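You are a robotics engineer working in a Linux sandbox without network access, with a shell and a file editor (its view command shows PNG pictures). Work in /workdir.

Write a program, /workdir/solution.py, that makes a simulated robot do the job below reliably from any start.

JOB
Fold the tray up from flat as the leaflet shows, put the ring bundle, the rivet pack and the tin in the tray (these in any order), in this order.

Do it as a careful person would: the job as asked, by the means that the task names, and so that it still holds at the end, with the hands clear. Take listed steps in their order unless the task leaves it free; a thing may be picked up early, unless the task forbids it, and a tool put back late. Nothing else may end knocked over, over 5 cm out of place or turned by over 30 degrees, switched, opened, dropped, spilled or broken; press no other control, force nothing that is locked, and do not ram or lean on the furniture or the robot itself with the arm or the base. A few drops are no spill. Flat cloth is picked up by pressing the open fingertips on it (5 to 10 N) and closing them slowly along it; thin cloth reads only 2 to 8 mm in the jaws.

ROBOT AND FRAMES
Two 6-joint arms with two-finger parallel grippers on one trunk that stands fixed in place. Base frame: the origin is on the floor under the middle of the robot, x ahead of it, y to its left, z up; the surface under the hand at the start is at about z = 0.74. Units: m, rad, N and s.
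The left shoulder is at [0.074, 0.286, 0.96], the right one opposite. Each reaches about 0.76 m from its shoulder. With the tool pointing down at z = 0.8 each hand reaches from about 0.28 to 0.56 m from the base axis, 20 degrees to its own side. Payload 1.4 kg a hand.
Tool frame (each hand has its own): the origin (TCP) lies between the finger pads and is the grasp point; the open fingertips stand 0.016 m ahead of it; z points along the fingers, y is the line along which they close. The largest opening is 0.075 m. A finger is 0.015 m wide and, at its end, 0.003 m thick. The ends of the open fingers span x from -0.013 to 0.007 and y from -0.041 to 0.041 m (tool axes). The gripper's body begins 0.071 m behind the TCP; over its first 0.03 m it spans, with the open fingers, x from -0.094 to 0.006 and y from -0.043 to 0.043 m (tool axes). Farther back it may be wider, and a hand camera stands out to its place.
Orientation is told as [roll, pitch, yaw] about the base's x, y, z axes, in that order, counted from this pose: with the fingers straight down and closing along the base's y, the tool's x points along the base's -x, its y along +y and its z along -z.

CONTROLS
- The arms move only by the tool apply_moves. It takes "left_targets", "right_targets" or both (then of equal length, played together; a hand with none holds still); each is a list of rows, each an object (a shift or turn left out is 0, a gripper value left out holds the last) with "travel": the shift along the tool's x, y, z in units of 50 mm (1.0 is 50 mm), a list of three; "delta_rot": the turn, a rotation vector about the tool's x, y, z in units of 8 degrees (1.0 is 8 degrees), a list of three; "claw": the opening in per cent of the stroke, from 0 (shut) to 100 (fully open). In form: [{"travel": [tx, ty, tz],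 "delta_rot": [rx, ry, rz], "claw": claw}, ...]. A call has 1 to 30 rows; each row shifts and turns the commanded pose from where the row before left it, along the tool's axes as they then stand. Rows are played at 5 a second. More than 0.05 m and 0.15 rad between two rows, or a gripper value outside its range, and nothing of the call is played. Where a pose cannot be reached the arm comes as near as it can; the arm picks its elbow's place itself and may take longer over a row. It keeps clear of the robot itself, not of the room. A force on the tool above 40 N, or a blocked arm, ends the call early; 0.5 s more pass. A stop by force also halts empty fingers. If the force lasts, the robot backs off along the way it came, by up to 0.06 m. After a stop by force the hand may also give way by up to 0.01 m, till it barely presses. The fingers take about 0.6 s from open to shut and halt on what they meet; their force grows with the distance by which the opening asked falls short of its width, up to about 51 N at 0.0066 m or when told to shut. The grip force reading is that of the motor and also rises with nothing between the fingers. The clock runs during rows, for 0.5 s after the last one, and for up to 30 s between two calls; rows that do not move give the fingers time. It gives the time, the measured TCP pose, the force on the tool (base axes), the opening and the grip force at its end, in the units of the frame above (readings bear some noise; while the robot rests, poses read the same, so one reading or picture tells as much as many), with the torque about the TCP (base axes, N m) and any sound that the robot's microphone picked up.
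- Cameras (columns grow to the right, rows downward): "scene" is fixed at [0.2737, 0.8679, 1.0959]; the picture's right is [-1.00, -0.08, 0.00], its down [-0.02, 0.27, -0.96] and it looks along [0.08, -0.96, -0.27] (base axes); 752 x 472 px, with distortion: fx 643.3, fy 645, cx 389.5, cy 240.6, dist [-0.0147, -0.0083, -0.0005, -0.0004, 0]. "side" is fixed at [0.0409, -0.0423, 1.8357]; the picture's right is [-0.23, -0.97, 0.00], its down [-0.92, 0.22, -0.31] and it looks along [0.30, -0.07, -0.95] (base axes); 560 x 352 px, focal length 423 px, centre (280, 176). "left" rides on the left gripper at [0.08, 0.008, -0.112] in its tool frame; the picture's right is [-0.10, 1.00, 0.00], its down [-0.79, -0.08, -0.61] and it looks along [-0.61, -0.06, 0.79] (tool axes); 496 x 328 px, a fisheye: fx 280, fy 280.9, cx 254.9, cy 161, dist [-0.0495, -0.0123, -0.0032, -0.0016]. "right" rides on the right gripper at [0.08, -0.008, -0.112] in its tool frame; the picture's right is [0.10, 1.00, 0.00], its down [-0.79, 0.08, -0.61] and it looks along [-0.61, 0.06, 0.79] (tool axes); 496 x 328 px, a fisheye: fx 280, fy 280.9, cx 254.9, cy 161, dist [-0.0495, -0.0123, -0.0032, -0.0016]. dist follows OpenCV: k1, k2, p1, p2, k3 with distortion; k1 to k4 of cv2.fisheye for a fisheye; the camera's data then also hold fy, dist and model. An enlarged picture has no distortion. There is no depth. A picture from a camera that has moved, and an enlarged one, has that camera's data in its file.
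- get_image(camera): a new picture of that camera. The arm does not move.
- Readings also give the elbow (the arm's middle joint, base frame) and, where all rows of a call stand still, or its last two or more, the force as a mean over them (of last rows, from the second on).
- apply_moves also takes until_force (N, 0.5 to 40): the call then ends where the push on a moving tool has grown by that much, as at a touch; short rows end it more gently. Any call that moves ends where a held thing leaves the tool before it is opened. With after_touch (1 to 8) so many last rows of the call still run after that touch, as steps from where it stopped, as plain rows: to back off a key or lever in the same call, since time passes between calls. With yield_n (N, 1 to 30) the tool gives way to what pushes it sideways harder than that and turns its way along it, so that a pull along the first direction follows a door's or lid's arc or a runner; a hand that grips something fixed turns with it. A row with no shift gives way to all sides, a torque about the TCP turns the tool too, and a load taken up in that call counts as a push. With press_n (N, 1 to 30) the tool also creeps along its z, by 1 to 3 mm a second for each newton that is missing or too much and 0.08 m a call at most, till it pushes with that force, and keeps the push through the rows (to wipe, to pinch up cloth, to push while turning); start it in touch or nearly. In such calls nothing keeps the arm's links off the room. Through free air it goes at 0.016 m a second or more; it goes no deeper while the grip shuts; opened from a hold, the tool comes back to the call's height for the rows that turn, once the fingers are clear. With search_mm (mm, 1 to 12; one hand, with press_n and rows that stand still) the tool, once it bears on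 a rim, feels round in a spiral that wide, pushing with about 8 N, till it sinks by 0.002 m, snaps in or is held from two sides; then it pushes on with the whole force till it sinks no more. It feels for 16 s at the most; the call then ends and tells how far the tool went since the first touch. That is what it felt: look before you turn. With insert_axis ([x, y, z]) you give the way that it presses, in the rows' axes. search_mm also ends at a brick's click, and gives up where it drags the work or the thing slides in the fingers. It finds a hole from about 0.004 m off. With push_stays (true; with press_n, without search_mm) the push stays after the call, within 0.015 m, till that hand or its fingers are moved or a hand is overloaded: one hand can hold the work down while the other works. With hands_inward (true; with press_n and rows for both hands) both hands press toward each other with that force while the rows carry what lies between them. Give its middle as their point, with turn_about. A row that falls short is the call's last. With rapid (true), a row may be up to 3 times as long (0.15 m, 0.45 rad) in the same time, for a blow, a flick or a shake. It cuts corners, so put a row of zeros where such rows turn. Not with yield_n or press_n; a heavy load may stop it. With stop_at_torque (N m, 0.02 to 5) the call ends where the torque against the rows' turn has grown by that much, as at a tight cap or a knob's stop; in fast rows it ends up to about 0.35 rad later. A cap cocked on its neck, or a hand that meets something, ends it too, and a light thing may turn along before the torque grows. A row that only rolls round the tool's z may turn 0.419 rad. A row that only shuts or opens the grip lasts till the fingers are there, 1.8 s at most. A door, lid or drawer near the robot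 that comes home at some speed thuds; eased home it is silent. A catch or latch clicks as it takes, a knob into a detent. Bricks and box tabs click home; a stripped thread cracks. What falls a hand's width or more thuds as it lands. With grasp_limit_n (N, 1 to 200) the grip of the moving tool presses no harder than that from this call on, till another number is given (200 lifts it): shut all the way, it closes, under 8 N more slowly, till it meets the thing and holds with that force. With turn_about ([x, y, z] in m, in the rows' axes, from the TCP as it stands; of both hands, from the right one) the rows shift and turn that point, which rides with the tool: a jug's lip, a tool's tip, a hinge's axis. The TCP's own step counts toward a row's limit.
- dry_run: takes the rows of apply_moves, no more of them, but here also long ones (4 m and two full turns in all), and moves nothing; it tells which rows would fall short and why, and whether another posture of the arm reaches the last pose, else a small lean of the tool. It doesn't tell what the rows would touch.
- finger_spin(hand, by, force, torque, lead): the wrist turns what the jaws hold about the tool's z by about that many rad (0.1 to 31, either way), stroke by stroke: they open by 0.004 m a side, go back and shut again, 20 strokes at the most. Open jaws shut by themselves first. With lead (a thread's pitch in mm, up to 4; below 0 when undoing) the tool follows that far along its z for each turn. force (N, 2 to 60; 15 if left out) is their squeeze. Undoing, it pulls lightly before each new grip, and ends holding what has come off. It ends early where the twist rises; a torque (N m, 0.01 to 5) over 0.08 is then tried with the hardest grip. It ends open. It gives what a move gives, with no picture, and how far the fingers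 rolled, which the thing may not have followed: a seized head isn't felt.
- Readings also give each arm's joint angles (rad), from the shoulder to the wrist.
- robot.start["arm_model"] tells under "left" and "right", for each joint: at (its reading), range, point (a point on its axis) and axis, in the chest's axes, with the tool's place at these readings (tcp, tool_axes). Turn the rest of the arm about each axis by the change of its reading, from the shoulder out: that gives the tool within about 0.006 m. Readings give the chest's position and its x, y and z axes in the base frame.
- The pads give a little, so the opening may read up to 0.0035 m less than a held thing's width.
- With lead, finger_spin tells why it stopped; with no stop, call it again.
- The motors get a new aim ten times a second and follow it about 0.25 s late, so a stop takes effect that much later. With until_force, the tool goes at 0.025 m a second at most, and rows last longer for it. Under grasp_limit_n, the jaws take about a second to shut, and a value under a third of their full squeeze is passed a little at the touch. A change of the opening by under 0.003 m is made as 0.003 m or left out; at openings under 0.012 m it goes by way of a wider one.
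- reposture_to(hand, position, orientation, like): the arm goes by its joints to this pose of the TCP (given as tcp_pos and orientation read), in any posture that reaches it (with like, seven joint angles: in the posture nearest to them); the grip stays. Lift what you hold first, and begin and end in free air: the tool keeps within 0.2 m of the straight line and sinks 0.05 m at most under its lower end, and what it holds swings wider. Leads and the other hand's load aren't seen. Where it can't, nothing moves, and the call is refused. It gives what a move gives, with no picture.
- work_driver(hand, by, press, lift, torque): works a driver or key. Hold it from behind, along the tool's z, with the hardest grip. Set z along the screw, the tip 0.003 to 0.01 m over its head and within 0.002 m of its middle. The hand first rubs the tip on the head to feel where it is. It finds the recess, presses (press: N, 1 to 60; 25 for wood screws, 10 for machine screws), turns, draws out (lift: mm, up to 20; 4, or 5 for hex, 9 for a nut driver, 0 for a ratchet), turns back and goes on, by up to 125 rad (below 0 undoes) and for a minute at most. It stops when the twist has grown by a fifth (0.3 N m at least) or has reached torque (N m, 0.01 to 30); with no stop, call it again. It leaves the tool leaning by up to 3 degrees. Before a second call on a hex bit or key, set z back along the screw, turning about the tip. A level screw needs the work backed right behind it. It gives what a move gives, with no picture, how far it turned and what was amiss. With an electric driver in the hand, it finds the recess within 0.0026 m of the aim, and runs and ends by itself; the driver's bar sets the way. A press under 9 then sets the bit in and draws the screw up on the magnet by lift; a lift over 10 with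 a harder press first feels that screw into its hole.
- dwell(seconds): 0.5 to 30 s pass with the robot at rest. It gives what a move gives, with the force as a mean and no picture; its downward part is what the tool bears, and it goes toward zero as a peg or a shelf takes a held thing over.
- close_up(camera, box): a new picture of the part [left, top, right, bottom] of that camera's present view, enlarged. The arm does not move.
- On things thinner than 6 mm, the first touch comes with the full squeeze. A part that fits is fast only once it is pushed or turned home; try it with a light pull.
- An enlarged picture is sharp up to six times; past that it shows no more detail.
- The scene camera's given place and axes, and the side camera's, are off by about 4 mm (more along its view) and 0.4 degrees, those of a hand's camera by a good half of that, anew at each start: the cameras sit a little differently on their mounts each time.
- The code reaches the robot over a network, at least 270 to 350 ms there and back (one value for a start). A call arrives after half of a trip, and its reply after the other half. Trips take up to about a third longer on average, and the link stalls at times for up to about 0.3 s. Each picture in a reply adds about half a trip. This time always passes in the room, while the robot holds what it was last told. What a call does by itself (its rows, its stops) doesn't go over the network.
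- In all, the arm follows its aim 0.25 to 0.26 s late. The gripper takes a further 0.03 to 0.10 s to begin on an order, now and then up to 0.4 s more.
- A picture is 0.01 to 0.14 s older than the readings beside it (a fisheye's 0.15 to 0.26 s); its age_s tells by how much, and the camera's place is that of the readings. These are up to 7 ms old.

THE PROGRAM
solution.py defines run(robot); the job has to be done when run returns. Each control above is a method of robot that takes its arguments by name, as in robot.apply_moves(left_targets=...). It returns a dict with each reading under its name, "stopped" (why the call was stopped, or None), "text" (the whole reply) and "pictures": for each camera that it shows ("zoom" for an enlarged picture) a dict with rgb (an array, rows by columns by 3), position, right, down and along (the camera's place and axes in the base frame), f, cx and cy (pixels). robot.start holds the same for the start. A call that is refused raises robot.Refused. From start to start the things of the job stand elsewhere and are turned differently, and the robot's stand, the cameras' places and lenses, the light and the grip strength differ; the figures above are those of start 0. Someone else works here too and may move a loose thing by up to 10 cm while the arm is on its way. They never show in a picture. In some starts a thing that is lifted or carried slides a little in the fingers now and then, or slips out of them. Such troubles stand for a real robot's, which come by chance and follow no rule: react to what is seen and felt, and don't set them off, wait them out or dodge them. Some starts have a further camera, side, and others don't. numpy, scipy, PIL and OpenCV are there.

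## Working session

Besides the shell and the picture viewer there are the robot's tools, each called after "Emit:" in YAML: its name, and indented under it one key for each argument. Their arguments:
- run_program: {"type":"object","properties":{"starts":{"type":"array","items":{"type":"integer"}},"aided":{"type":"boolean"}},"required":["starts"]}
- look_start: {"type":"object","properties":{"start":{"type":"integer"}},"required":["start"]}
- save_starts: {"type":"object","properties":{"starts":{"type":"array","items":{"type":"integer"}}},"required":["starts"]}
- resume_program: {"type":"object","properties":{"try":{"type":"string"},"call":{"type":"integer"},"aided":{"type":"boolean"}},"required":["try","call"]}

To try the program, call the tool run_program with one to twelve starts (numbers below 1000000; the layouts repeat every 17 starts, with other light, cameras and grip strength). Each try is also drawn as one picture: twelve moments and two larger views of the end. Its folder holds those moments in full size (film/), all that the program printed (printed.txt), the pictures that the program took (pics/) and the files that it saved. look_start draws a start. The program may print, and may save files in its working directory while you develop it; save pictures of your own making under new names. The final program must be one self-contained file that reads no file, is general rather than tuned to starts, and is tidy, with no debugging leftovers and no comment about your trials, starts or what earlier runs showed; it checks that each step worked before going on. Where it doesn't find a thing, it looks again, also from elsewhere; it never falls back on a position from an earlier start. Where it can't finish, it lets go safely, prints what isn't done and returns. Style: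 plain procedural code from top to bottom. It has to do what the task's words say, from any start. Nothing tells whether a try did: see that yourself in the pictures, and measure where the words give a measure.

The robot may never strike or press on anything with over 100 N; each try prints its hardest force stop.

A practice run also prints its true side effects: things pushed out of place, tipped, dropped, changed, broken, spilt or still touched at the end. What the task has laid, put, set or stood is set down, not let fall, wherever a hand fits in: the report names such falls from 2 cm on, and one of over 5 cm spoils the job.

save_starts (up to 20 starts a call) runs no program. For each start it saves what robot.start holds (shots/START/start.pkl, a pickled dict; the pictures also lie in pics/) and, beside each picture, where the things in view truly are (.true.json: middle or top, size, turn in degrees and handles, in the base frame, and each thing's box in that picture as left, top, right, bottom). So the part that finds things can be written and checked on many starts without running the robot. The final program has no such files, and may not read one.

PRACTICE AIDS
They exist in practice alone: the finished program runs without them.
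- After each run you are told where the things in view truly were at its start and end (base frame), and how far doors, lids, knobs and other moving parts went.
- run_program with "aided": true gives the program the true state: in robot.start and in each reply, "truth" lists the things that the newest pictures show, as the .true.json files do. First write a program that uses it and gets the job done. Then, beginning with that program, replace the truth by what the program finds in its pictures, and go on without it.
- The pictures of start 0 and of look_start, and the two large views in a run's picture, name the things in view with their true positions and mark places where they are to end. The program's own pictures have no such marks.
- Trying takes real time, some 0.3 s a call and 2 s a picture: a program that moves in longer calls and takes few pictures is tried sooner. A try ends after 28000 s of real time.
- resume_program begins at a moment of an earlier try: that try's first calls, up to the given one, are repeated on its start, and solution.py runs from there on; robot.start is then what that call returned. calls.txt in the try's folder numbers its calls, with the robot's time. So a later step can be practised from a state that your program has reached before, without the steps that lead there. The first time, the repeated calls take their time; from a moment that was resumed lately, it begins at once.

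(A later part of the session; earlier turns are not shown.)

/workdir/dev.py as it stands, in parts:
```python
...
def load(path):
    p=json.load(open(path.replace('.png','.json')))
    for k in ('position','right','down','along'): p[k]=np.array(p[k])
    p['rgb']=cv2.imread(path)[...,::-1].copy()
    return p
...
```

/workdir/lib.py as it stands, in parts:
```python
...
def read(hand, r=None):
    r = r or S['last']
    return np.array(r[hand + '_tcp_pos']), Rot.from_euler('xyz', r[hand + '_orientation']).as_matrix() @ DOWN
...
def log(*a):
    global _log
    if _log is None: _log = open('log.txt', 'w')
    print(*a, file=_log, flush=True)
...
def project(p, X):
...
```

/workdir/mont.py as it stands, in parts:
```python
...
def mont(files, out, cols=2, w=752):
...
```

```bash
cd /workdir; for r in 029 042 049; do echo == $r; cat runs/${r}_start0/log.txt | cut -c1-150; done; tail -3 runs/049_start0/calls.txt; ls runs/049_start0 runs/012_start11 shots/3 shots/3/pics
```

```text
== 029
(array([0.356, 0.   ]), 3.0)
down     l [-49 85 4] F[2 0 20] w74 g0 
bite     l [-58 85 3] F[-0 1 20] w60 g7 
down     r [-49 -85 1] F[-1 -0 18] w75 g0 
tilt     l [-59 87 3] F[-2 -0 18] w60 g6 bw=3
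bite     r [-51 -85 1] F[0 1 17] w71 g6 bw=3
open     l [-49 85 8] F[2 -3 -1] w75 g0 bw=3
tilt     r [-50 -84 2] F[-5 1 18] w68 g7 bw=20
down     l [-50 85 2] F[-1 -0 20] w75 g0 bw=20
bite     l [-51 85 2] F[-0 0 19] w65 g6 bw=20
open     r [-53 -78 10] F[0 1 -0] w75 g0 bw=20
tilt     l [-55 85 3] F[-4 -0 19] w55 g5 bw=51
down     r [-57 -83 3] F[0 -1 11] w75 g0 bw=45
close    r [-61 -84 3] F[0 0 10] w38 g5 bw=47
(array([0.357, 0.   ]), 3.0)
   STOP stopped in row 5 (right hand): the held thing left the tool; the commanded pose is now the measured one
close    r [-62 -81 4] F[-1 -0 5] w6 g2 bw=83
over     r [-59 -82 4] F[-5 -1 9] w6 g1 bw=118
rest     r [-63 -84 7] F[1 -0 -2] w40 g0 bw=62
up       r [13 -256 125] F[2 1 0] w40 g0 bw=62
(array([ 0.363, -0.002]), 0.0) 21
down     l [46 87 2] F[2 -0 18] w74 g0 
bite     l [48 88 1] F[-1 0 18] w70 g6 
down     r [47 -87 3] F[-5 -2 23] w75 g0 
tilt     l [50 88 1] F[2 -1 18] w68 g8 fw=7
bite     r [49 -87 3] F[-3 -1 22] w71 g6 fw=7
open     l [46 87 9] F[-8 4 1] w75 g0 fw=7
tilt     r [52 -88 3] F[0 -1 21] w65 g8 fw=24
down     l [48 88 1] F[-1 -1 19] w75 g0 fw=24
bite     l [48 88 1] F[0 -1 19] w67 g9 fw=24
open     r [52 -83 8] F[-5 -1 1] w75 g0 fw=24
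tilt     l [51 89 1] F[2 -2 14] w55 g3 fw=57
down     r [53 -85 4] F[-1 0 12] w75 g0 fw=51
close    r [52 -83 4] F[-5 -2 11] w44 g0 fw=51
(array([ 0.356, -0.003]), 1.0)
close    r [65 -83 5] F[1 -0 7] w6 g2 bw=61 fw=83
over     r [62 -84 5] F[-1 -1 10] w6 g4 bw=61 fw=118
rest     r [56 -83 10] F[-2 -1 1] w40 g0 bw=61 fw=62
up       r [-17 -227 134] F[-2 2 -1] w40 g0 fw=62
(array([ 0.356, -0.002]), 1.0) 42
== 042
(array([ 0.335, -0.005]), 0.0)
down     l [67 68 11] F[0 0 2] w50 g0 bw=82 fw=87 lbe=-4 lfe=-7 rbe=-4 rfe=-7
hold     l [67 69 9] F[3 -2 4] w1 g51 bw=82 fw=86 lbe=-4 lfe=-7 rbe=-4 rfe=-7
(array([ 0.335, -0.005]), 1.0)
out      r [92 -137 26] F[0 0 3] w0 g40 bw=82 fw=86 lfe=-7 rbe=-4 rfe=-7
in       r [56 -56 25] F[-4 -1 1] w0 g40 bw=82 fw=86 lbe=-4 lfe=171 rfe=-7
off      r [29 -125 87] F[3 1 -2] w0 g39 fw=86 lbe=-4 lfe=91 rbe=-4 rfe=-7
(array([ 0.335, -0.005]), 0.0)
10
down     l [-68 69 9] F[0 1 1] w50 g0 bw=82 lbe=-4 lfe=91 rbe=-4 rfe=-7
hold     l [-67 70 9] F[0 0 4] w1 g52 bw=84 lbe=-4 lfe=91 rbe=-4 rfe=-7
(array([ 0.333, -0.005]), 1.0)
out      r [-95 -134 27] F[-1 1 2] w0 g40 bw=84 lbe=-4 lfe=91 rbe=-4 rfe=-7
in       r [-33 -84 25] F[-1 -2 1] w0 g39 bw=84 fw=86 lbe=124 lfe=91 rbe=-4
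off      r [-35 -126 88] F[-0 1 -2] w0 g39 bw=84 lbe=65 lfe=91 rbe=-4 rfe=-7
pitch    l [-64 70 15] F[-1 1 4] w1 g51 bw=83 fw=86 lbe=65 rbe=-3 rfe=-8 row=3
under    r [-1 -193 7] F[2 0 1] w75 g0 bw=83 lbe=65 lfe=91 rbe=-3 rfe=-8 row=3
lower    r [-2 -177 22] F[1 -1 -2] w75 g1 bw=84 lbe=65 lfe=91 liw=8 low=15 lwt=9 rbe=-2 rfe=-8
crease   r [-2 -115 35] F[-0 -1 1] w75 g0 bw=84 fw=86 lbe=84 lfe=91 liw=8 low=10 lwt=128 rbe=-2
back     r [-1 -211 13] F[0 -0 1] w75 g0 bw=84 lbe=65 lfe=91 low=4 lwt=65 rbe=-2 rfe=-8
   STOP stopped in row 10 (right hand): the held thing left the tool; the commanded pose is now the measured one
out      r [-46 -135 25] F[-1 -2 2] w0 g36 bw=84 lbe=65 lfe=91 lwt=65 rbe=-2 rfe=-8
in       r [-56 -57 24] F[4 1 -2] w0 g36 bw=84 fw=86 lbe=169 lfe=91 lwt=65 rbe=-2
off      r [-33 -125 89] F[-0 1 -2] w0 g36 bw=84 lbe=90 lfe=91 lwt=65 rbe=-2 rfe=-8
27
pitch    l [-59 65 21] F[-1 -2 -0] w1 g51 bw=82 lbe=90 lfe=91 low=-7 lwt=53 rbe=-2 rfe=-7 row=4
under    r [-1 -134 9] F[0 -1 -2] w75 g0 bw=82 fw=86 lbe=104 lfe=96 liw=2 low=-2 lwt=76 rbe=-2 row=4
lower    r [-1 -134 9] F[1 -0 -1] w75 g0 bw=91 fw=86 lbe=91 lfe=91 low=9 lwt=65 rbe=-2
raise    r [-3 -131 25] F[-1 -2 -3] w75 g0 bw=92 fw=86 lbe=91 lfe=91 low=26 lwt=65 rbe=-2
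raise    r [-4 -107 30] F[-1 -2 -0] w75 g0 bw=87 fw=86 lbe=90 lfe=91 low=55 lwt=65 rbe=-2
back     r [-2 -190 27] F[-2 2 1] w75 g0 bw=84 lbe=90 lfe=91 low=25 lwt=65 rbe=-2 rfe=-8
33
ready    r [-1 -189 28] F[-2 1 1] w45 g0 bw=84 lbe=90 lfe=91 low=25 lwt=65 rbe=-2 rfe=-8
roll     r [-2 -137 29] F[2 -1 0] w45 g0 bw=84 lbe=90 lfe=91 liw=3 low=42 lwt=88 rbe=-2 rfe=-8
roll     r [-2 -117 32] F[1 -2 -1] w45 g0 bw=84 fw=86 lbe=90 lfe=91 liw=4 low=48 lwt=96 rbe=-2
roll     r [-3 -102 36] F[0 -2 -2] w45 g0 bw=84 fw=86 lbe=90 lfe=91 liw=3 low=68 lwt=85 rbe=-2
shut     r [-1 -98 39] F[1 -1 0] w39 g1 bw=84 fw=86 lbe=93 lfe=91 liw=4 low=76 lwt=95 rbe=-2
shut     r [-1 -93 47] F[-3 -2 5] w39 g0 bw=85 fw=86 lbe=106 lfe=91 liw=8 low=85 lwt=90 rbe=-2
shut     r [-2 -90 48] F[-3 -3 9] w36 g8 bw=86 fw=86 lbe=110 lfe=91 liw=20 low=89 lwt=80 rbe=-2
shut     r [-1 -89 47] F[2 -0 14] w28 g10 bw=86 fw=86 lbe=110 lfe=91 liw=50 low=90 lwt=56 rbe=-2
shut     r [-0 -88 46] F[1 -0 15] w18 g12 bw=86 fw=86 lbe=100 lfe=100 liw=120 low=91 rbe=-2
shut     r [-0 -91 23] F[-1 0 4] w6 g20 bw=85 fw=86 lbe=90 lfe=90 liw=108 low=90 lwt=72 rbe=-2
shut     r [-0 -91 23] F[-0 1 7] w6 g48 bw=84 fw=86 lbe=90 lfe=90 liw=108 low=90 lwt=72 rbe=-2
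== 049
(array([0.335, 0.005]), 3.0)
down     r [64 -68 13] F[1 0 1] w50 g0 bw=89 fw=87 rbe=-3 rfe=-8
hold     r [64 -69 11] F[2 0 4] w1 g41 bw=89 fw=87 rbe=-3 rfe=-8
(array([0.332, 0.006]), 2.0)
out      l [96 135 28] F[-3 1 2] w0 g36 bw=89 fw=87 rfe=-8
in       l [59 58 26] F[-4 2 1] w0 g36 bw=89 fw=87 rfe=172
off      l [32 125 89] F[-3 0 -2] w0 g36 fw=87 rbe=-3 rfe=92
(array([0.332, 0.006]), 2.0)
10
down     r [-69 -69 12] F[1 -0 1] w50 g0 bw=89 rbe=-3 rfe=92
hold     r [-69 -71 11] F[1 -0 4] w1 g51 bw=89 rbe=-3 rfe=92
(array([0.33 , 0.005]), 2.0)
out      l [-92 136 26] F[-0 -0 3] w0 g37 bw=89 rbe=-3 rfe=92
in       l [-29 83 26] F[-2 2 2] w0 g37 bw=89 rbe=129 rfe=92
off      l [-32 124 90] F[-0 -1 -1] w0 g37 bw=89 rbe=68 rfe=92
pitch    r [-67 -70 15] F[0 0 1] w1 g51 bw=89 fw=87 rbe=68
under    l [2 192 9] F[3 3 -1] w0 g37 bw=89 rbe=68 rfe=92
lower    l [1 177 23] F[0 1 -1] w0 g37 bw=88 rbe=68 rfe=92 riw=14 row=11 rwt=16
crease   l [2 112 37] F[-0 2 0] w0 g37 bw=87 rbe=81 rfe=92 riw=10 row=7 rwt=125
back     l [-1 209 98] F[1 1 -2] w0 g37 bw=87 fw=87 rbe=68 riw=2 rwt=64
out      l [-43 136 26] F[-0 -0 2] w0 g36 bw=87 rbe=68 rfe=92 riw=2 rwt=64
in       l [-52 57 24] F[4 0 -0] w0 g37 bw=87 rbe=172 rfe=92 riw=2 rwt=64
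off      l [-32 124 89] F[1 -1 -2] w0 g37 bw=87 rbe=92 rfe=92 riw=2 rwt=64
27
pitch    r [-68 -72 14] F[2 3 -1] w1 g51 bw=90 rbe=92 rfe=92 riw=2 rwt=64
under    l [2 141 8] F[-2 1 1] w0 g37 bw=90 rbe=92 rfe=92 riw=2 rwt=64
lower    l [2 141 8] F[0 1 0] w0 g37 bw=90 rbe=92 rfe=92 riw=2 row=16 rwt=64
raise    l [2 126 30] F[3 4 -3] w0 g37 bw=90 rbe=92 rfe=92 riw=2 row=46 rwt=64
raise    l [1 101 38] F[-0 1 -4] w0 g37 bw=90 rbe=92 rfe=92 riw=2 row=81 rwt=64
back     l [2 191 30] F[-3 -1 1] w0 g37 bw=90 rbe=92 rfe=92 riw=2 row=39 rwt=64
(array([ 0.329, -0.003]), 1.0)
34
ready    l [3 191 26] F[-2 -1 1] w45 g0 bw=90 rbe=92 rfe=92 riw=2 row=39 rwt=64
roll     l [0 139 27] F[0 2 -2] w45 g0 bw=90 rbe=92 rfe=92 riw=2 row=55 rwt=74
roll     l [-0 118 33] F[0 2 -1] w45 g0 bw=90 rbe=92 rfe=92 riw=3 row=64 rwt=77
roll     l [-1 102 37] F[-1 2 -0] w45 g1 bw=90 rbe=92 rfe=92 riw=3 row=90 rwt=65
shut     l [0 102 36] F[-0 2 -1] w42 g1 bw=90 rbe=92 rfe=92 riw=3 row=90 rwt=81
shut     l [1 102 38] F[-1 3 0] w39 g1 bw=90 rbe=92 rfe=92 riw=7 row=90 rwt=102
shut     l [1 102 31] F[-2 4 4] w31 g3 bw=90 rbe=92 rfe=91 riw=26 row=90 rwt=104
shut     l [2 103 21] F[1 0 3] w22 g1 bw=90 rbe=91 rfe=90 riw=50 row=90 rwt=104
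shut     l [3 104 20] F[3 -1 5] w6 g52 bw=89 rbe=90 rfe=90 riw=105 row=90 rwt=76
ease     l [4 100 19] F[0 1 4] w7 g0 bw=90 rbe=90 rfe=90 riw=91 row=90 rwt=88
   EXTRA {'heard': 'click, click'}
   TEXT ['heard: click, click']
open     l [5 100 14] F[0 0 0] w40 g0 bw=90 rbe=90 rfe=90 riw=91 row=90 rwt=88
up       l [2 101 90] F[1 -0 -1] w40 g0 bw=90 rbe=90 rfe=90 riw=91 row=90 rwt=88
(array([ 0.33 , -0.003]), 1.0)
park [array([ 0., -1.,  0.]), array([-1., -1.,  3.])] calls 49
193 473.0 s apply_moves
194 475.5 s apply_moves
195 475.9 s get_image
runs/012_start11:
cal.pkl
calls.txt
film
film.png
log.txt
pics
printed.txt
rec.pkl
solution.py

runs/049_start0:
calls.txt
film
film.png
log.txt
pics
printed.txt
solution.py

shots/3:
pics
start.pkl

shots/3/pics:
000_left.json
000_left.png
000_left.true.json
000_right.json
000_right.png
000_right.true.json
000_scene.json
000_scene.png
000_scene.true.json
000_side.json
000_side.png
000_side.true.json
```

View /workdir/start0/pics/000_side.png

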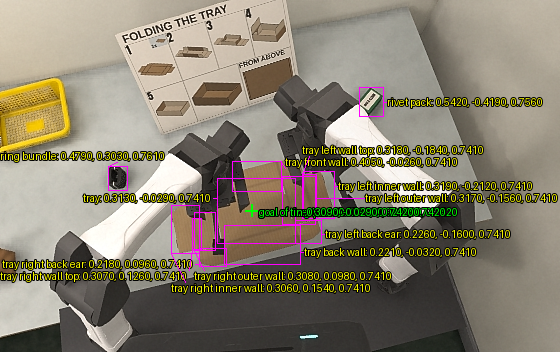

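View /workdir/start0/pics/000_scene.png

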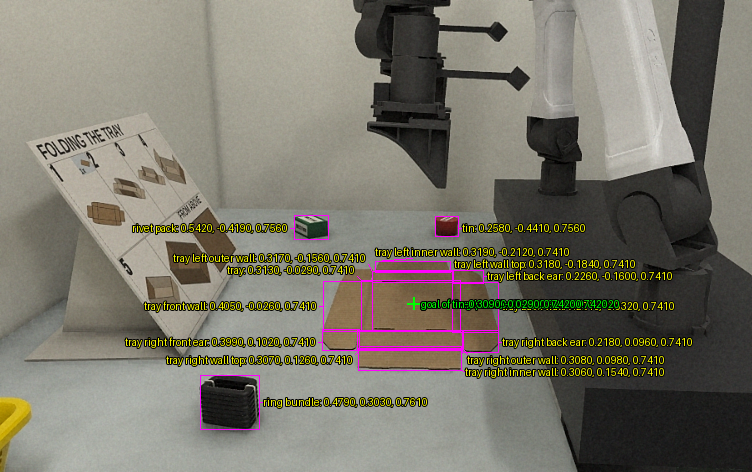

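```bash
cd /workdir; cat > lay.py <<'E'
import json,glob,pickle,numpy as np
for s in range(17):
    T={}
    for f in glob.glob(f'shots/{s}/pics/*.true.json'):
        d=json.load(open(f)); d=d if isinstance(d,list) else d.get('things',d)
        for t in d: T[t['name']]=t
    st=pickle.load(open(f'shots/{s}/start.pkl','rb'))
    g=lambda n: ('%5.2f %5.2f %4.0f'%(*(T[n].get('centre') or T[n].get('top'))[:2],T[n].get('yaw',0))) if n in T else '   -   '
    print(s,'tray',g('tray'),'| ring',g('ring bundle'),'| pack',g('rivet pack'),'| tin',g('tin'),'|',np.round(st['pictures']['scene']['position'],2),'side' in st['pictures'],np.round(st['left_tcp_pos'],2),np.round(st['right_tcp_pos'],2))
print(T['ring bundle'],T['rivet pack'],T['tin'],T['tray'], list(T))
E
python3 lay.py; cat mont.py top.py; python3 mont.py pics/m.png 4 480 shots/{1,2,4,5,6,8,10,12,13,14,15,16}/pics/000_scene.png
```

```text
0 tray  0.31 -0.03   92 | ring  0.48  0.30  171 | pack  0.54 -0.42  128 | tin  0.26 -0.44 -117 | [0.27 0.87 1.1 ] True [0.27 0.04 0.95] [ 0.28 -0.18  1.02]
1 tray  0.40  0.09  118 | ring  0.42  0.38  173 | pack  0.38 -0.31  -29 | tin  0.52 -0.19  120 | [0.03 0.79 1.06] True [0.29 0.16 0.98] [ 0.26 -0.08  1.01]
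2 tray  0.42  0.02 -122 | ring  0.50  0.29  -29 | pack  0.31 -0.34 -124 | tin  0.56 -0.23 -125 | [0.15 0.75 1.13] True [0.26 0.08 0.99] [ 0.31 -0.13  0.95]
3 tray  0.41 -0.08 -113 | ring  0.51  0.22 -107 | pack  0.51 -0.35 -175 | tin  0.33 -0.34    6 | [0.26 0.72 1.24] True [0.27 0.03 0.95] [ 0.3  -0.25  0.95]
4 tray  0.31 -0.04  -42 | ring  0.45  0.22   24 | pack  0.26 -0.24 -176 | tin  0.45 -0.28  -51 | [0.01 0.01 1.48] True [0.26 0.07 0.97] [ 0.31 -0.24  0.95]
5 tray  0.31  0.00 -117 | ring  0.53  0.25   -6 | pack  0.28 -0.28 -117 | tin  0.37 -0.34  -13 | [0.06 0.75 1.05] True [0.26 0.08 1.  ] [ 0.31 -0.25  0.95]
6 tray  0.49  0.17 -127 | ring  0.36  0.38   74 | pack  0.40 -0.17 -155 | tin  0.36 -0.28  141 | [0.2  0.86 1.28] True [0.34 0.24 0.95] [ 0.32 -0.1   0.95]
7 tray  0.43  0.06 -114 | ring  0.29  0.31   84 | pack  0.55 -0.20 -143 | tin  0.34 -0.24  -54 | [-0.14  0.67  1.28] True [0.34 0.19 0.95] [ 0.32 -0.1   0.98]
8 tray  0.48 -0.01  110 | ring  0.53  0.34  106 | pack  0.38 -0.35  -60 | tin  0.63 -0.27  141 | [0.54 0.9  1.12] True [0.31 0.13 0.95] [ 0.35 -0.18  0.95]
9 tray  0.39  0.05 -114 | ring  0.23  0.24  176 | pack  0.50 -0.15 -112 | tin  0.34 -0.24    1 | [0.14 0.83 1.05] True [0.35 0.19 0.95] [ 0.26 -0.09  1.01]
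10 tray  0.42  0.13  117 | ring  0.54  0.49 -161 | pack  0.41 -0.17  124 | tin  0.26 -0.23   53 | [-0.01  1.34  1.15] True [0.28 0.18 1.01] [ 0.27 -0.05  0.95]
11 tray  0.36  0.01  -79 | ring  0.55  0.27  127 | pack  0.51 -0.34 -109 | tin  0.32 -0.25  106 | [0.09 0.7  1.26] True [0.32 0.09 0.95] [ 0.29 -0.17  1.01]
12 tray  0.39  0.10   20 | ring  0.40  0.45   48 | pack  0.46 -0.26   93 | tin  0.53 -0.06  -35 | [0.2  0.93 1.16] True [0.33 0.22 0.95] [ 0.36 -0.48  0.95]
13 tray  0.44  0.00  -91 | ring  0.34  0.35  -79 | pack  0.61 -0.26  -86 | tin  0.34 -0.29  132 | [-0.08  1.18  1.1 ] True [0.3  0.14 1.  ] [ 0.25 -0.1   1.01]
14 tray  0.44  0.05   78 | ring  0.34  0.39   65 | pack  0.62 -0.02  107 | tin  0.30 -0.17 -164 | [0.36 0.92 1.26] True [0.35 0.18 0.95] [ 0.26 -0.08  0.98]
15 tray  0.32 -0.12  -62 | ring  0.27  0.27   23 | pack  0.50 -0.31  -29 | tin  0.30 -0.35 -127 | [0.54 0.72 1.26] True [0.27 0.03 0.95] [ 0.28 -0.28  1.03]
16 tray  0.44  0.18   88 | ring  0.54  0.39 -111 | pack  0.57 -0.15 -174 | tin  0.48 -0.12  174 | [-0.22  0.96  1.36] True [0.29 0.17 1.02] [ 0.29 -0.41  0.99]
{'name': 'ring bundle', 'centre': [0.541, 0.39, 0.761], 'size': [0.054, 0.035, 0.042], 'yaw': -111.0, 'tilt': 0, 'foot_top_z': [0.74, 0.782], 'box': [367, 144, 401, 173]} {'name': 'rivet pack', 'centre': [0.568, -0.151, 0.756], 'size': [0.07, 0.045, 0.032], 'yaw': -174.0, 'tilt': 0, 'foot_top_z': [0.74, 0.772], 'box': [102, 195, 124, 217]} {'name': 'tin', 'centre': [0.478, -0.117, 0.756], 'size': [0.049, 0.049, 0.032], 'yaw': 174.0, 'tilt': 0, 'foot_top_z': [0.74, 0.772], 'box': [100, 166, 128, 196]} {'name': 'tray', 'centre': [0.442, 0.181, 0.741], 'size': [0.201, 0.132, 0.002], 'yaw': 88.0, 'tilt': 0, 'foot_top_z': [0.74, 0.742], 'box': [193, 80, 326, 169]} ['tray', 'ring bundle', 'tray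 inside', 'rivet pack', 'tin', 'tray back wall', 'tray left back ear', 'tray right back ear', 'tray left outer wall', 'tray right outer wall', 'tray left wall top', 'tray right wall top', 'tray left inner wall', 'tray right inner wall', 'tray front wall', 'tray left front ear']
import sys, cv2, numpy as np
def mont(files, out, cols=2, w=752):
    ims=[]
    for f in files:
        im=cv2.imread(f) if isinstance(f,str) else f
        h=int(round(w*472/752)); s=min(w/im.shape[1],h/im.shape[0])
        im=cv2.resize(im,None,fx=s,fy=s,interpolation=cv2.INTER_AREA if s<1 else cv2.INTER_CUBIC)
        c=np.zeros((h,w,3),np.uint8); c[:im.shape[0],:im.shape[1]]=im[:h,:w]
        if isinstance(f,str): cv2.putText(c,f.split('/')[-1][:-4],(4,14),0,0.45,(0,255,255),1)
        ims.append(c)
    while len(ims)%cols: ims.append(np.zeros_like(ims[0]))
    cv2.imwrite(out,np.vstack([np.hstack(ims[i:i+cols]) for i in range(0,len(ims),cols)]))
if __name__=='__main__':
    mont(sys.argv[4:],sys.argv[1],int(sys.argv[2]),int(sys.argv[3]))
import sys,json,glob,cv2,numpy as np
from dev import *
ims=[]
for s in map(int,sys.argv[1:]):
    fs=glob.glob(f'shots/{s}/pics/000_*.png')
    f=[x for x in fs if 'side' in x] or [x for x in fs if 'scene' in x]
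    p=load(f[0]); sc=0.0022
    im=rectify(p,[0.38,0,0.74],[0,-1,0],[-1,0,0],500,320,sc)[...,::-1].copy()
    for x in np.arange(0.1,0.75,0.1):
        r=int(160-(x-0.38)/sc); cv2.line(im,(0,r),(500,r),(255,120,0),1); cv2.putText(im,'%.1f'%x,(0,r),0,0.35,(0,255,255),1)
    cv2.line(im,(250,0),(250,320),(255,120,0),1)
    cv2.putText(im,str(s)+' '+f[0].split('_')[-1][:-4],(30,14),0,0.5,(0,0,255),2)
    ims.append(im)
while len(ims)%3: ims.append(ims[0]*0)
cv2.imwrite('pics/m.png',np.vstack([np.hstack(ims[i:i+3]) for i in range(0,len(ims),3)]))
```

View /workdir/pics/m.png

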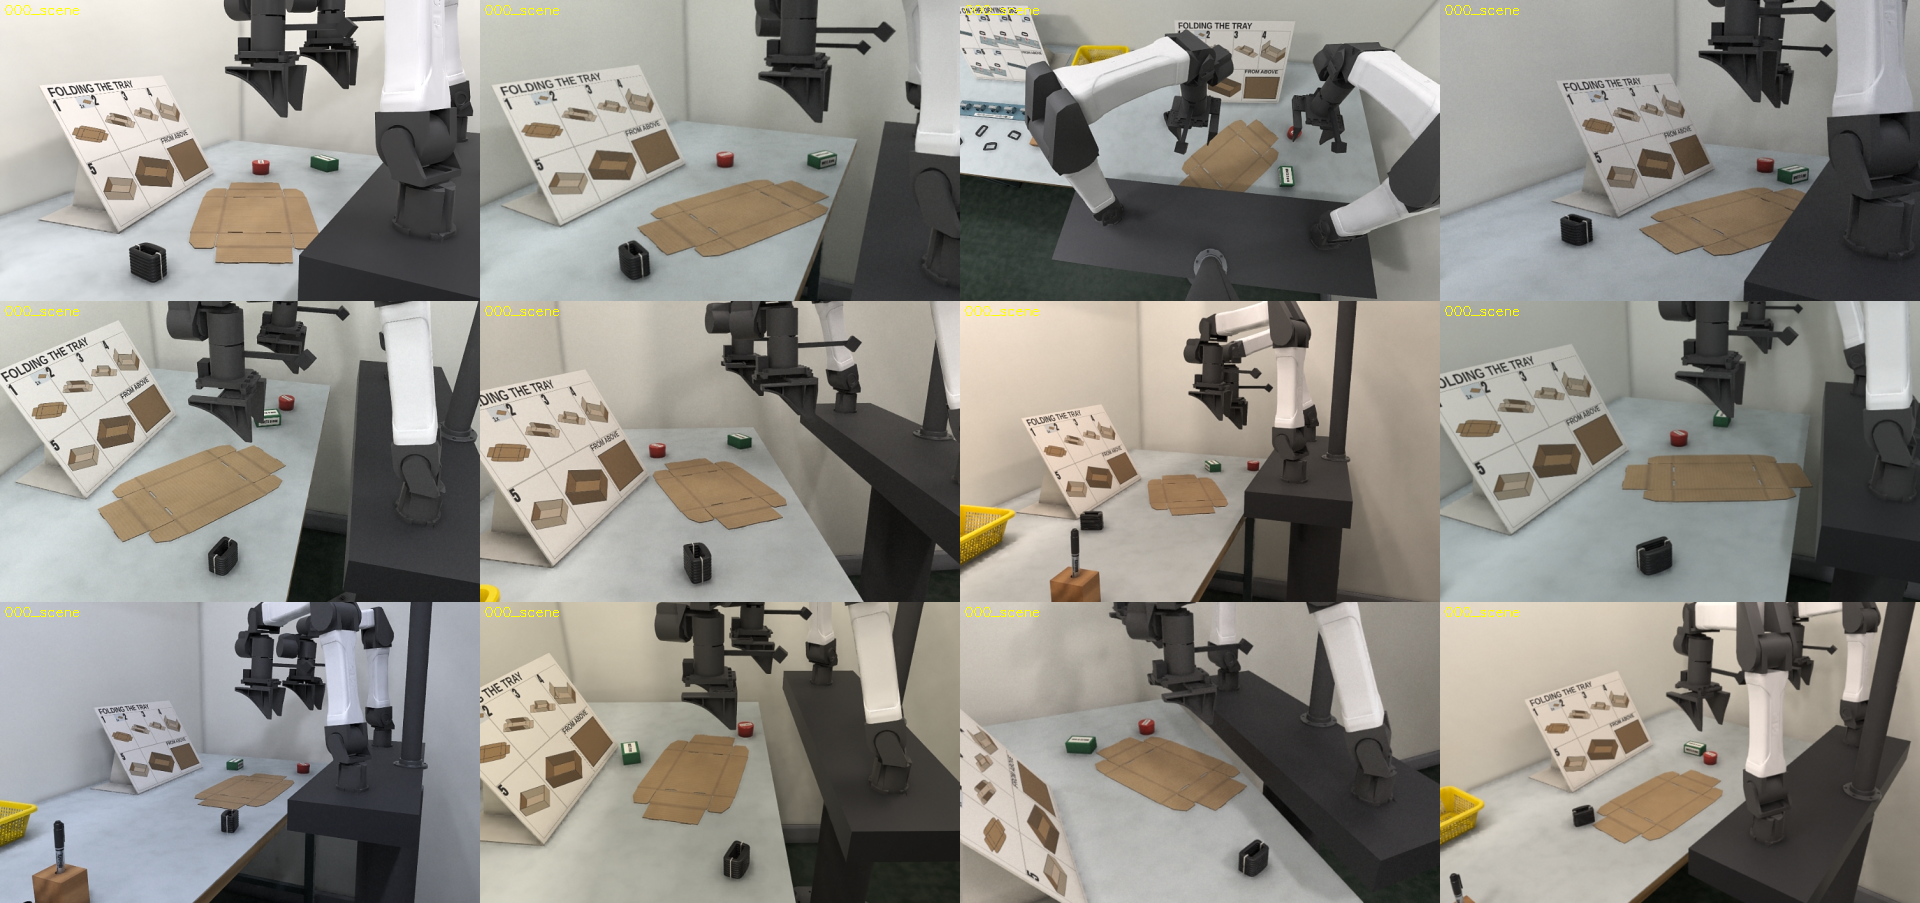

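```bash
cd /workdir; cat > t1.py <<'E'
from lib import *
from mont import mont
ims=[]
for run in ('012_start0','012_start11'):
    c,yaw,data=pickle.load(open(f'runs/{run}/cal.pkl','rb'))
    for h in ('left','right'):
        E=np.array([np.r_[(read(h,r)[0]-cmd[0])*1000,np.degrees(Rot.from_matrix(read(h,r)[1]@cmd[1].T).as_rotvec())] for hh,p,r,cmd in data if hh==h])
        print(run,h,'mean',np.round(np.median(E,0),1),'sd',np.round(E.std(0),1))
    for k in (0,3,6,9,12,20): ims.append(data[k][1]['rgb'][...,::-1].copy())
print({k:(v if k!='rgb' else v.shape) for k,v in data[0][1].items()}); print([k for k in data[0][2]])
mont(ims,'pics/m.png',4,440)
E
python3 t1.py; python3 mont.py pics/m2.png 4 440 shots/{1,4,5,8,12,14}/pics/000_{left,right}.png
```

```text
012_start0 left mean [ 0.1  1.   1.  -0.1  0.1 -0.1] sd [1.1 0.7 1.4 0.3 0.3 0.2]
012_start0 right mean [ 0.1 -0.2 -0.6  0.  -0.   0.1] sd [0.7 0.9 1.2 0.3 0.2 0.2]
012_start11 left mean [-0.3  0.4  1.2 -0.1 -0.2 -0.2] sd [0.5 0.5 1.7 0.2 0.3 0.2]
012_start11 right mean [-0.6 -0.2 -0.   0.1  0.1 -0. ] sd [0.7 0.9 1.9 0.3 0.1 0.1]
{'position': array([ 0.4164, -0.2041,  0.9401]), 'right': array([-0.9864,  0.0318,  0.1614]), 'down': array([0.16  , 0.4132, 0.8965]), 'along': array([-0.0381,  0.91  , -0.4127]), 'f': 280.0, 'cx': 254.9, 'cy': 161.0, 'fy': 280.9, 'dist': array([-0.0495, -0.0123, -0.0032, -0.0016]), 'model': 'fisheye', 'age_s': 0.166, 'rgb': (328, 496, 3)}
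['stopped', 'text', 'clock', 'left_tcp_pos', 'left_orientation', 'left_force', 'left_mean force', 'left_ft_torque', 'left_grip_width', 'left_grasp_force', 'left_joint angles', 'left_elbow', 'right_tcp_pos', 'right_orientation', 'right_force', 'right_mean force', 'right_ft_torque', 'right_grip_width', 'right_grasp_force', 'right_joint angles', 'right_elbow', "right joints allow a turn about the tool's z of", 'chest position', 'chest axes', 'truth']
```

View /workdir/pics/m.png

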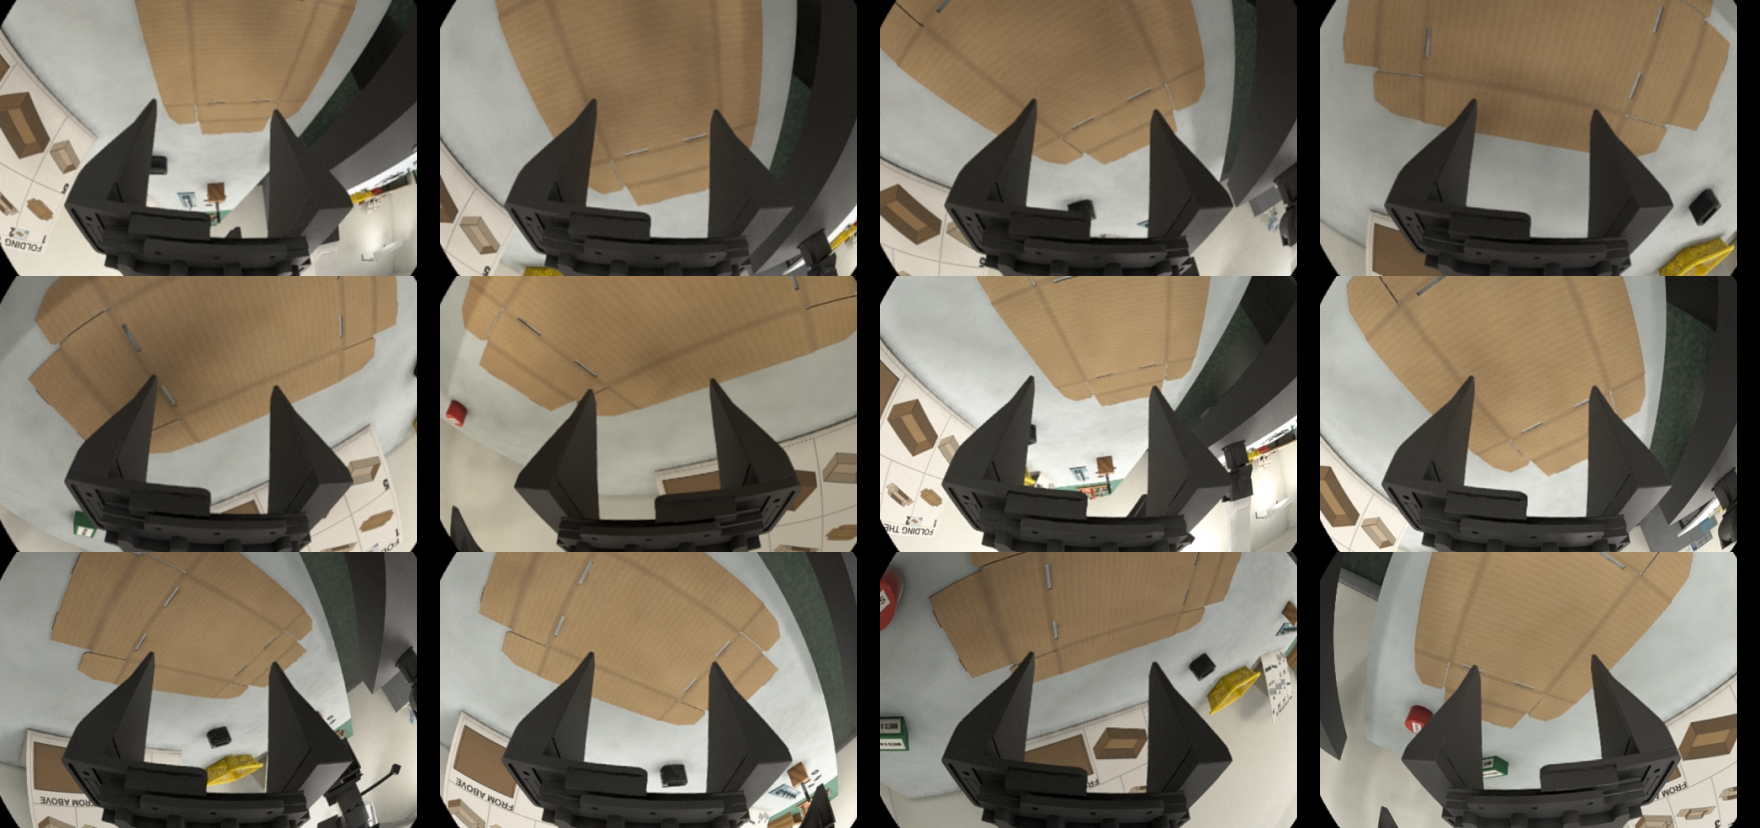

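View /workdir/pics/m2.png

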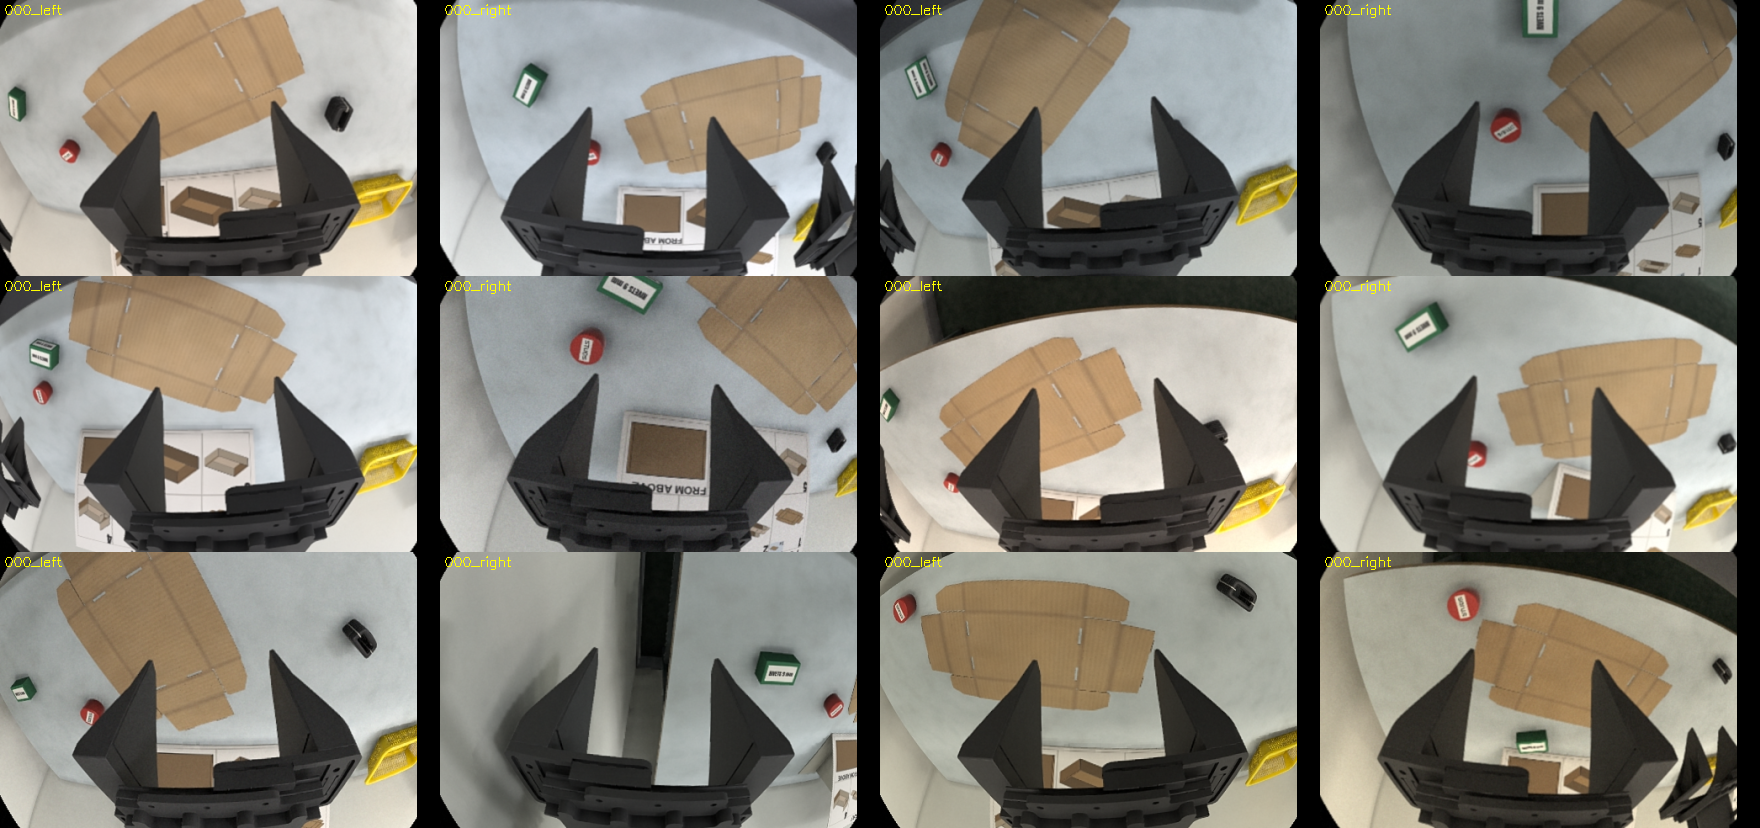

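```bash
cd /workdir
cat > t2.py <<'E'
from lib import *
import dev, json
from mont import mont
def hull(p,pts):
    m=np.zeros(p['rgb'].shape[:2],np.uint8); cv2.fillConvexPoly(m,cv2.convexHull(project(p,pts).astype(np.int32)),1); return m
ims=[]
for s in range(17):
  st=pickle.load(open(f'shots/{s}/start.pkl','rb'))
  for h in ('left','right'):
    p=st['pictures'][h]; im=cv2.GaussianBlur(p['rgb'].astype(np.float32),(0,0),1)+1
    lum=im.mean(2); a=np.log(im[...,0]/im[...,1]); b=np.log(im[...,2]/im[...,1])
    br=lum>0.6*np.percentile(lum,90); w=a-b; t=br&(w<np.percentile(w[br],30))
    a0,b0=np.median(a[t]),np.median(b[t]); a-=a0;b-=b0; L=np.percentile(lum[(np.hypot(a,b)<0.06)&br],70)
    card=(a-b>0.33)&(a-b<1.1)&br
    red=(a>0.7)&(lum>20); green=(a<-0.35)&(lum>25); yel=(b<-0.9)&(a<0.4)&(lum>40)
    f=lambda m: '%5.2f %5.2f %4.2f'%(np.median(a[m]),np.median(b[m]),np.median(lum[m])/L) if m.sum()>30 else '       -        '
    fing=lum[230:300,:][:,100:400]; fing=fing[fing<0.5*L]
    if s<9: print(s,h[0],'tab %5.2f %5.2f %3.0f'%(a0,b0,L),'card',f(card),'red',f(red),'grn',f(green),'yel',f(yel),'fing',np.round(np.percentile(fing,[10,50,95])/L,2))
    if s in (1,5,8) : ims.append(np.dstack([np.clip(128+b*300,0,255),np.clip(lum/L*200,0,255),np.clip(128+a*300,0,255)]).astype(np.uint8))
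c,yaw,data=pickle.load(open(f'runs/012_start11/cal.pkl','rb'))
for hh,p,r,cmd in data[:8]:
    im=cv2.GaussianBlur(p['rgb'].astype(np.float32),(0,0),1)+1
    lum=im.mean(2); a=np.log(im[...,0]/im[...,1]); b=np.log(im[...,2]/im[...,1])
    br=lum>0.6*np.percentile(lum,90); w=a-b; t=br&(w<np.percentile(w[br],20)); print(hh,np.median(a[t]),np.median(b[t]),np.median(lum[t]))
mont(ims,'pics/m.png',3,480)
E
python3 t2.py
```

```text
0 l tab  0.01 -0.09 178 card  0.20 -0.29 0.71 red  0.83 -0.09 0.35 grn -0.51 -0.33 0.30 yel  0.19 -1.44 0.52 fing [0.13 0.21 0.47]
0 r tab -0.01 -0.05 162 card  0.20 -0.29 0.71 red  0.94 -0.09 0.48 grn -0.53 -0.33 0.28 yel  0.16 -1.14 0.83 fing [0.17 0.23 0.44]
1 l tab  0.00 -0.02 203 card  0.20 -0.28 0.73 red  0.91 -0.08 0.33 grn -0.50 -0.32 0.27 yel  0.19 -1.44 0.66 fing [0.19 0.24 0.42]
1 r tab -0.05  0.04 196 card  0.20 -0.27 0.76 red  0.84 -0.05 0.41 grn -0.52 -0.30 0.29 yel  0.18 -1.34 0.54 fing [0.23 0.28 0.44]
2 l tab -0.02 -0.02 194 card  0.20 -0.28 0.69 red  0.90 -0.07 0.30 grn -0.47 -0.31 0.28 yel  0.19 -1.33 0.68 fing [0.16 0.21 0.41]
2 r tab -0.06  0.02 206 card  0.20 -0.27 0.71 red        -         grn -0.47 -0.29 0.41 yel  0.19 -1.31 0.57 fing [0.17 0.23 0.42]
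3 l tab -0.08  0.07 195 card  0.21 -0.27 0.69 red  0.92 -0.07 0.31 grn -0.54 -0.30 0.21 yel  0.18 -1.36 0.63 fing [0.15 0.21 0.48]
3 r tab -0.09  0.05 174 card  0.21 -0.27 0.72 red  0.88 -0.07 0.47 grn -0.52 -0.31 0.42 yel  0.19 -1.31 0.59 fing [0.16 0.23 0.44]
4 l tab -0.07  0.03 182 card  0.21 -0.28 0.69 red  0.93 -0.08 0.30 grn -0.45 -0.29 0.38 yel  0.19 -1.41 0.62 fing [0.16 0.22 0.4 ]
4 r tab -0.06  0.00 139 card  0.22 -0.28 0.74 red  0.98 -0.09 0.46 grn -0.46 -0.29 0.47 yel  0.20 -1.47 0.59 fing [0.18 0.25 0.43]
5 l tab -0.03  0.02 217 card  0.20 -0.27 0.69 red  0.89 -0.07 0.30 grn -0.48 -0.31 0.30 yel  0.18 -1.38 0.62 fing [0.15 0.21 0.38]
5 r tab -0.04  0.02 170 card  0.21 -0.27 0.73 red  0.94 -0.08 0.47 grn -0.48 -0.29 0.41 yel  0.19 -1.40 0.56 fing [0.17 0.23 0.43]
6 l tab -0.01 -0.03 200 card  0.20 -0.28 0.70 red  0.89 -0.07 0.23 grn -0.43 -0.31 0.36 yel  0.18 -1.40 0.64 fing [0.18 0.25 0.43]
6 r tab -0.03 -0.01 186 card  0.20 -0.27 0.77 red  0.91 -0.09 0.46 grn -0.48 -0.32 0.41 yel  0.19 -1.27 0.62 fing [0.17 0.23 0.45]
7 l tab -0.00  0.00 256 card  0.08 -0.27 0.87 red  0.79 -0.07 0.42 grn        -         yel  0.06 -1.32 0.71 fing [0.25 0.33 0.44]
7 r tab -0.03 -0.01 198 card  0.20 -0.28 0.71 red  0.86 -0.08 0.46 grn -0.41 -0.29 0.44 yel  0.18 -1.27 0.60 fing [0.19 0.24 0.45]
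8 l tab  0.02 -0.04 215 card  0.20 -0.28 0.71 red  0.87 -0.08 0.33 grn -0.49 -0.34 0.23 yel  0.17 -1.40 0.68 fing [0.18 0.23 0.4 ]
8 r tab -0.03 -0.03 195 card  0.20 -0.27 0.77 red  0.88 -0.07 0.36 grn -0.48 -0.31 0.31 yel  0.19 -1.28 0.60 fing [0.16 0.23 0.47]
right -0.014420996 -0.0325135 211.1904
right -0.017710675 -0.03563894 168.10165
right -0.015725892 -0.037013464 168.0312
right -0.016264595 -0.03748761 195.03058
right -0.0162476 -0.03382189 197.75647
right -0.0135883335 -0.03282456 217.25037
right -0.01661267 -0.037069507 162.84229
right -0.013583107 -0.033826575 195.88254
```

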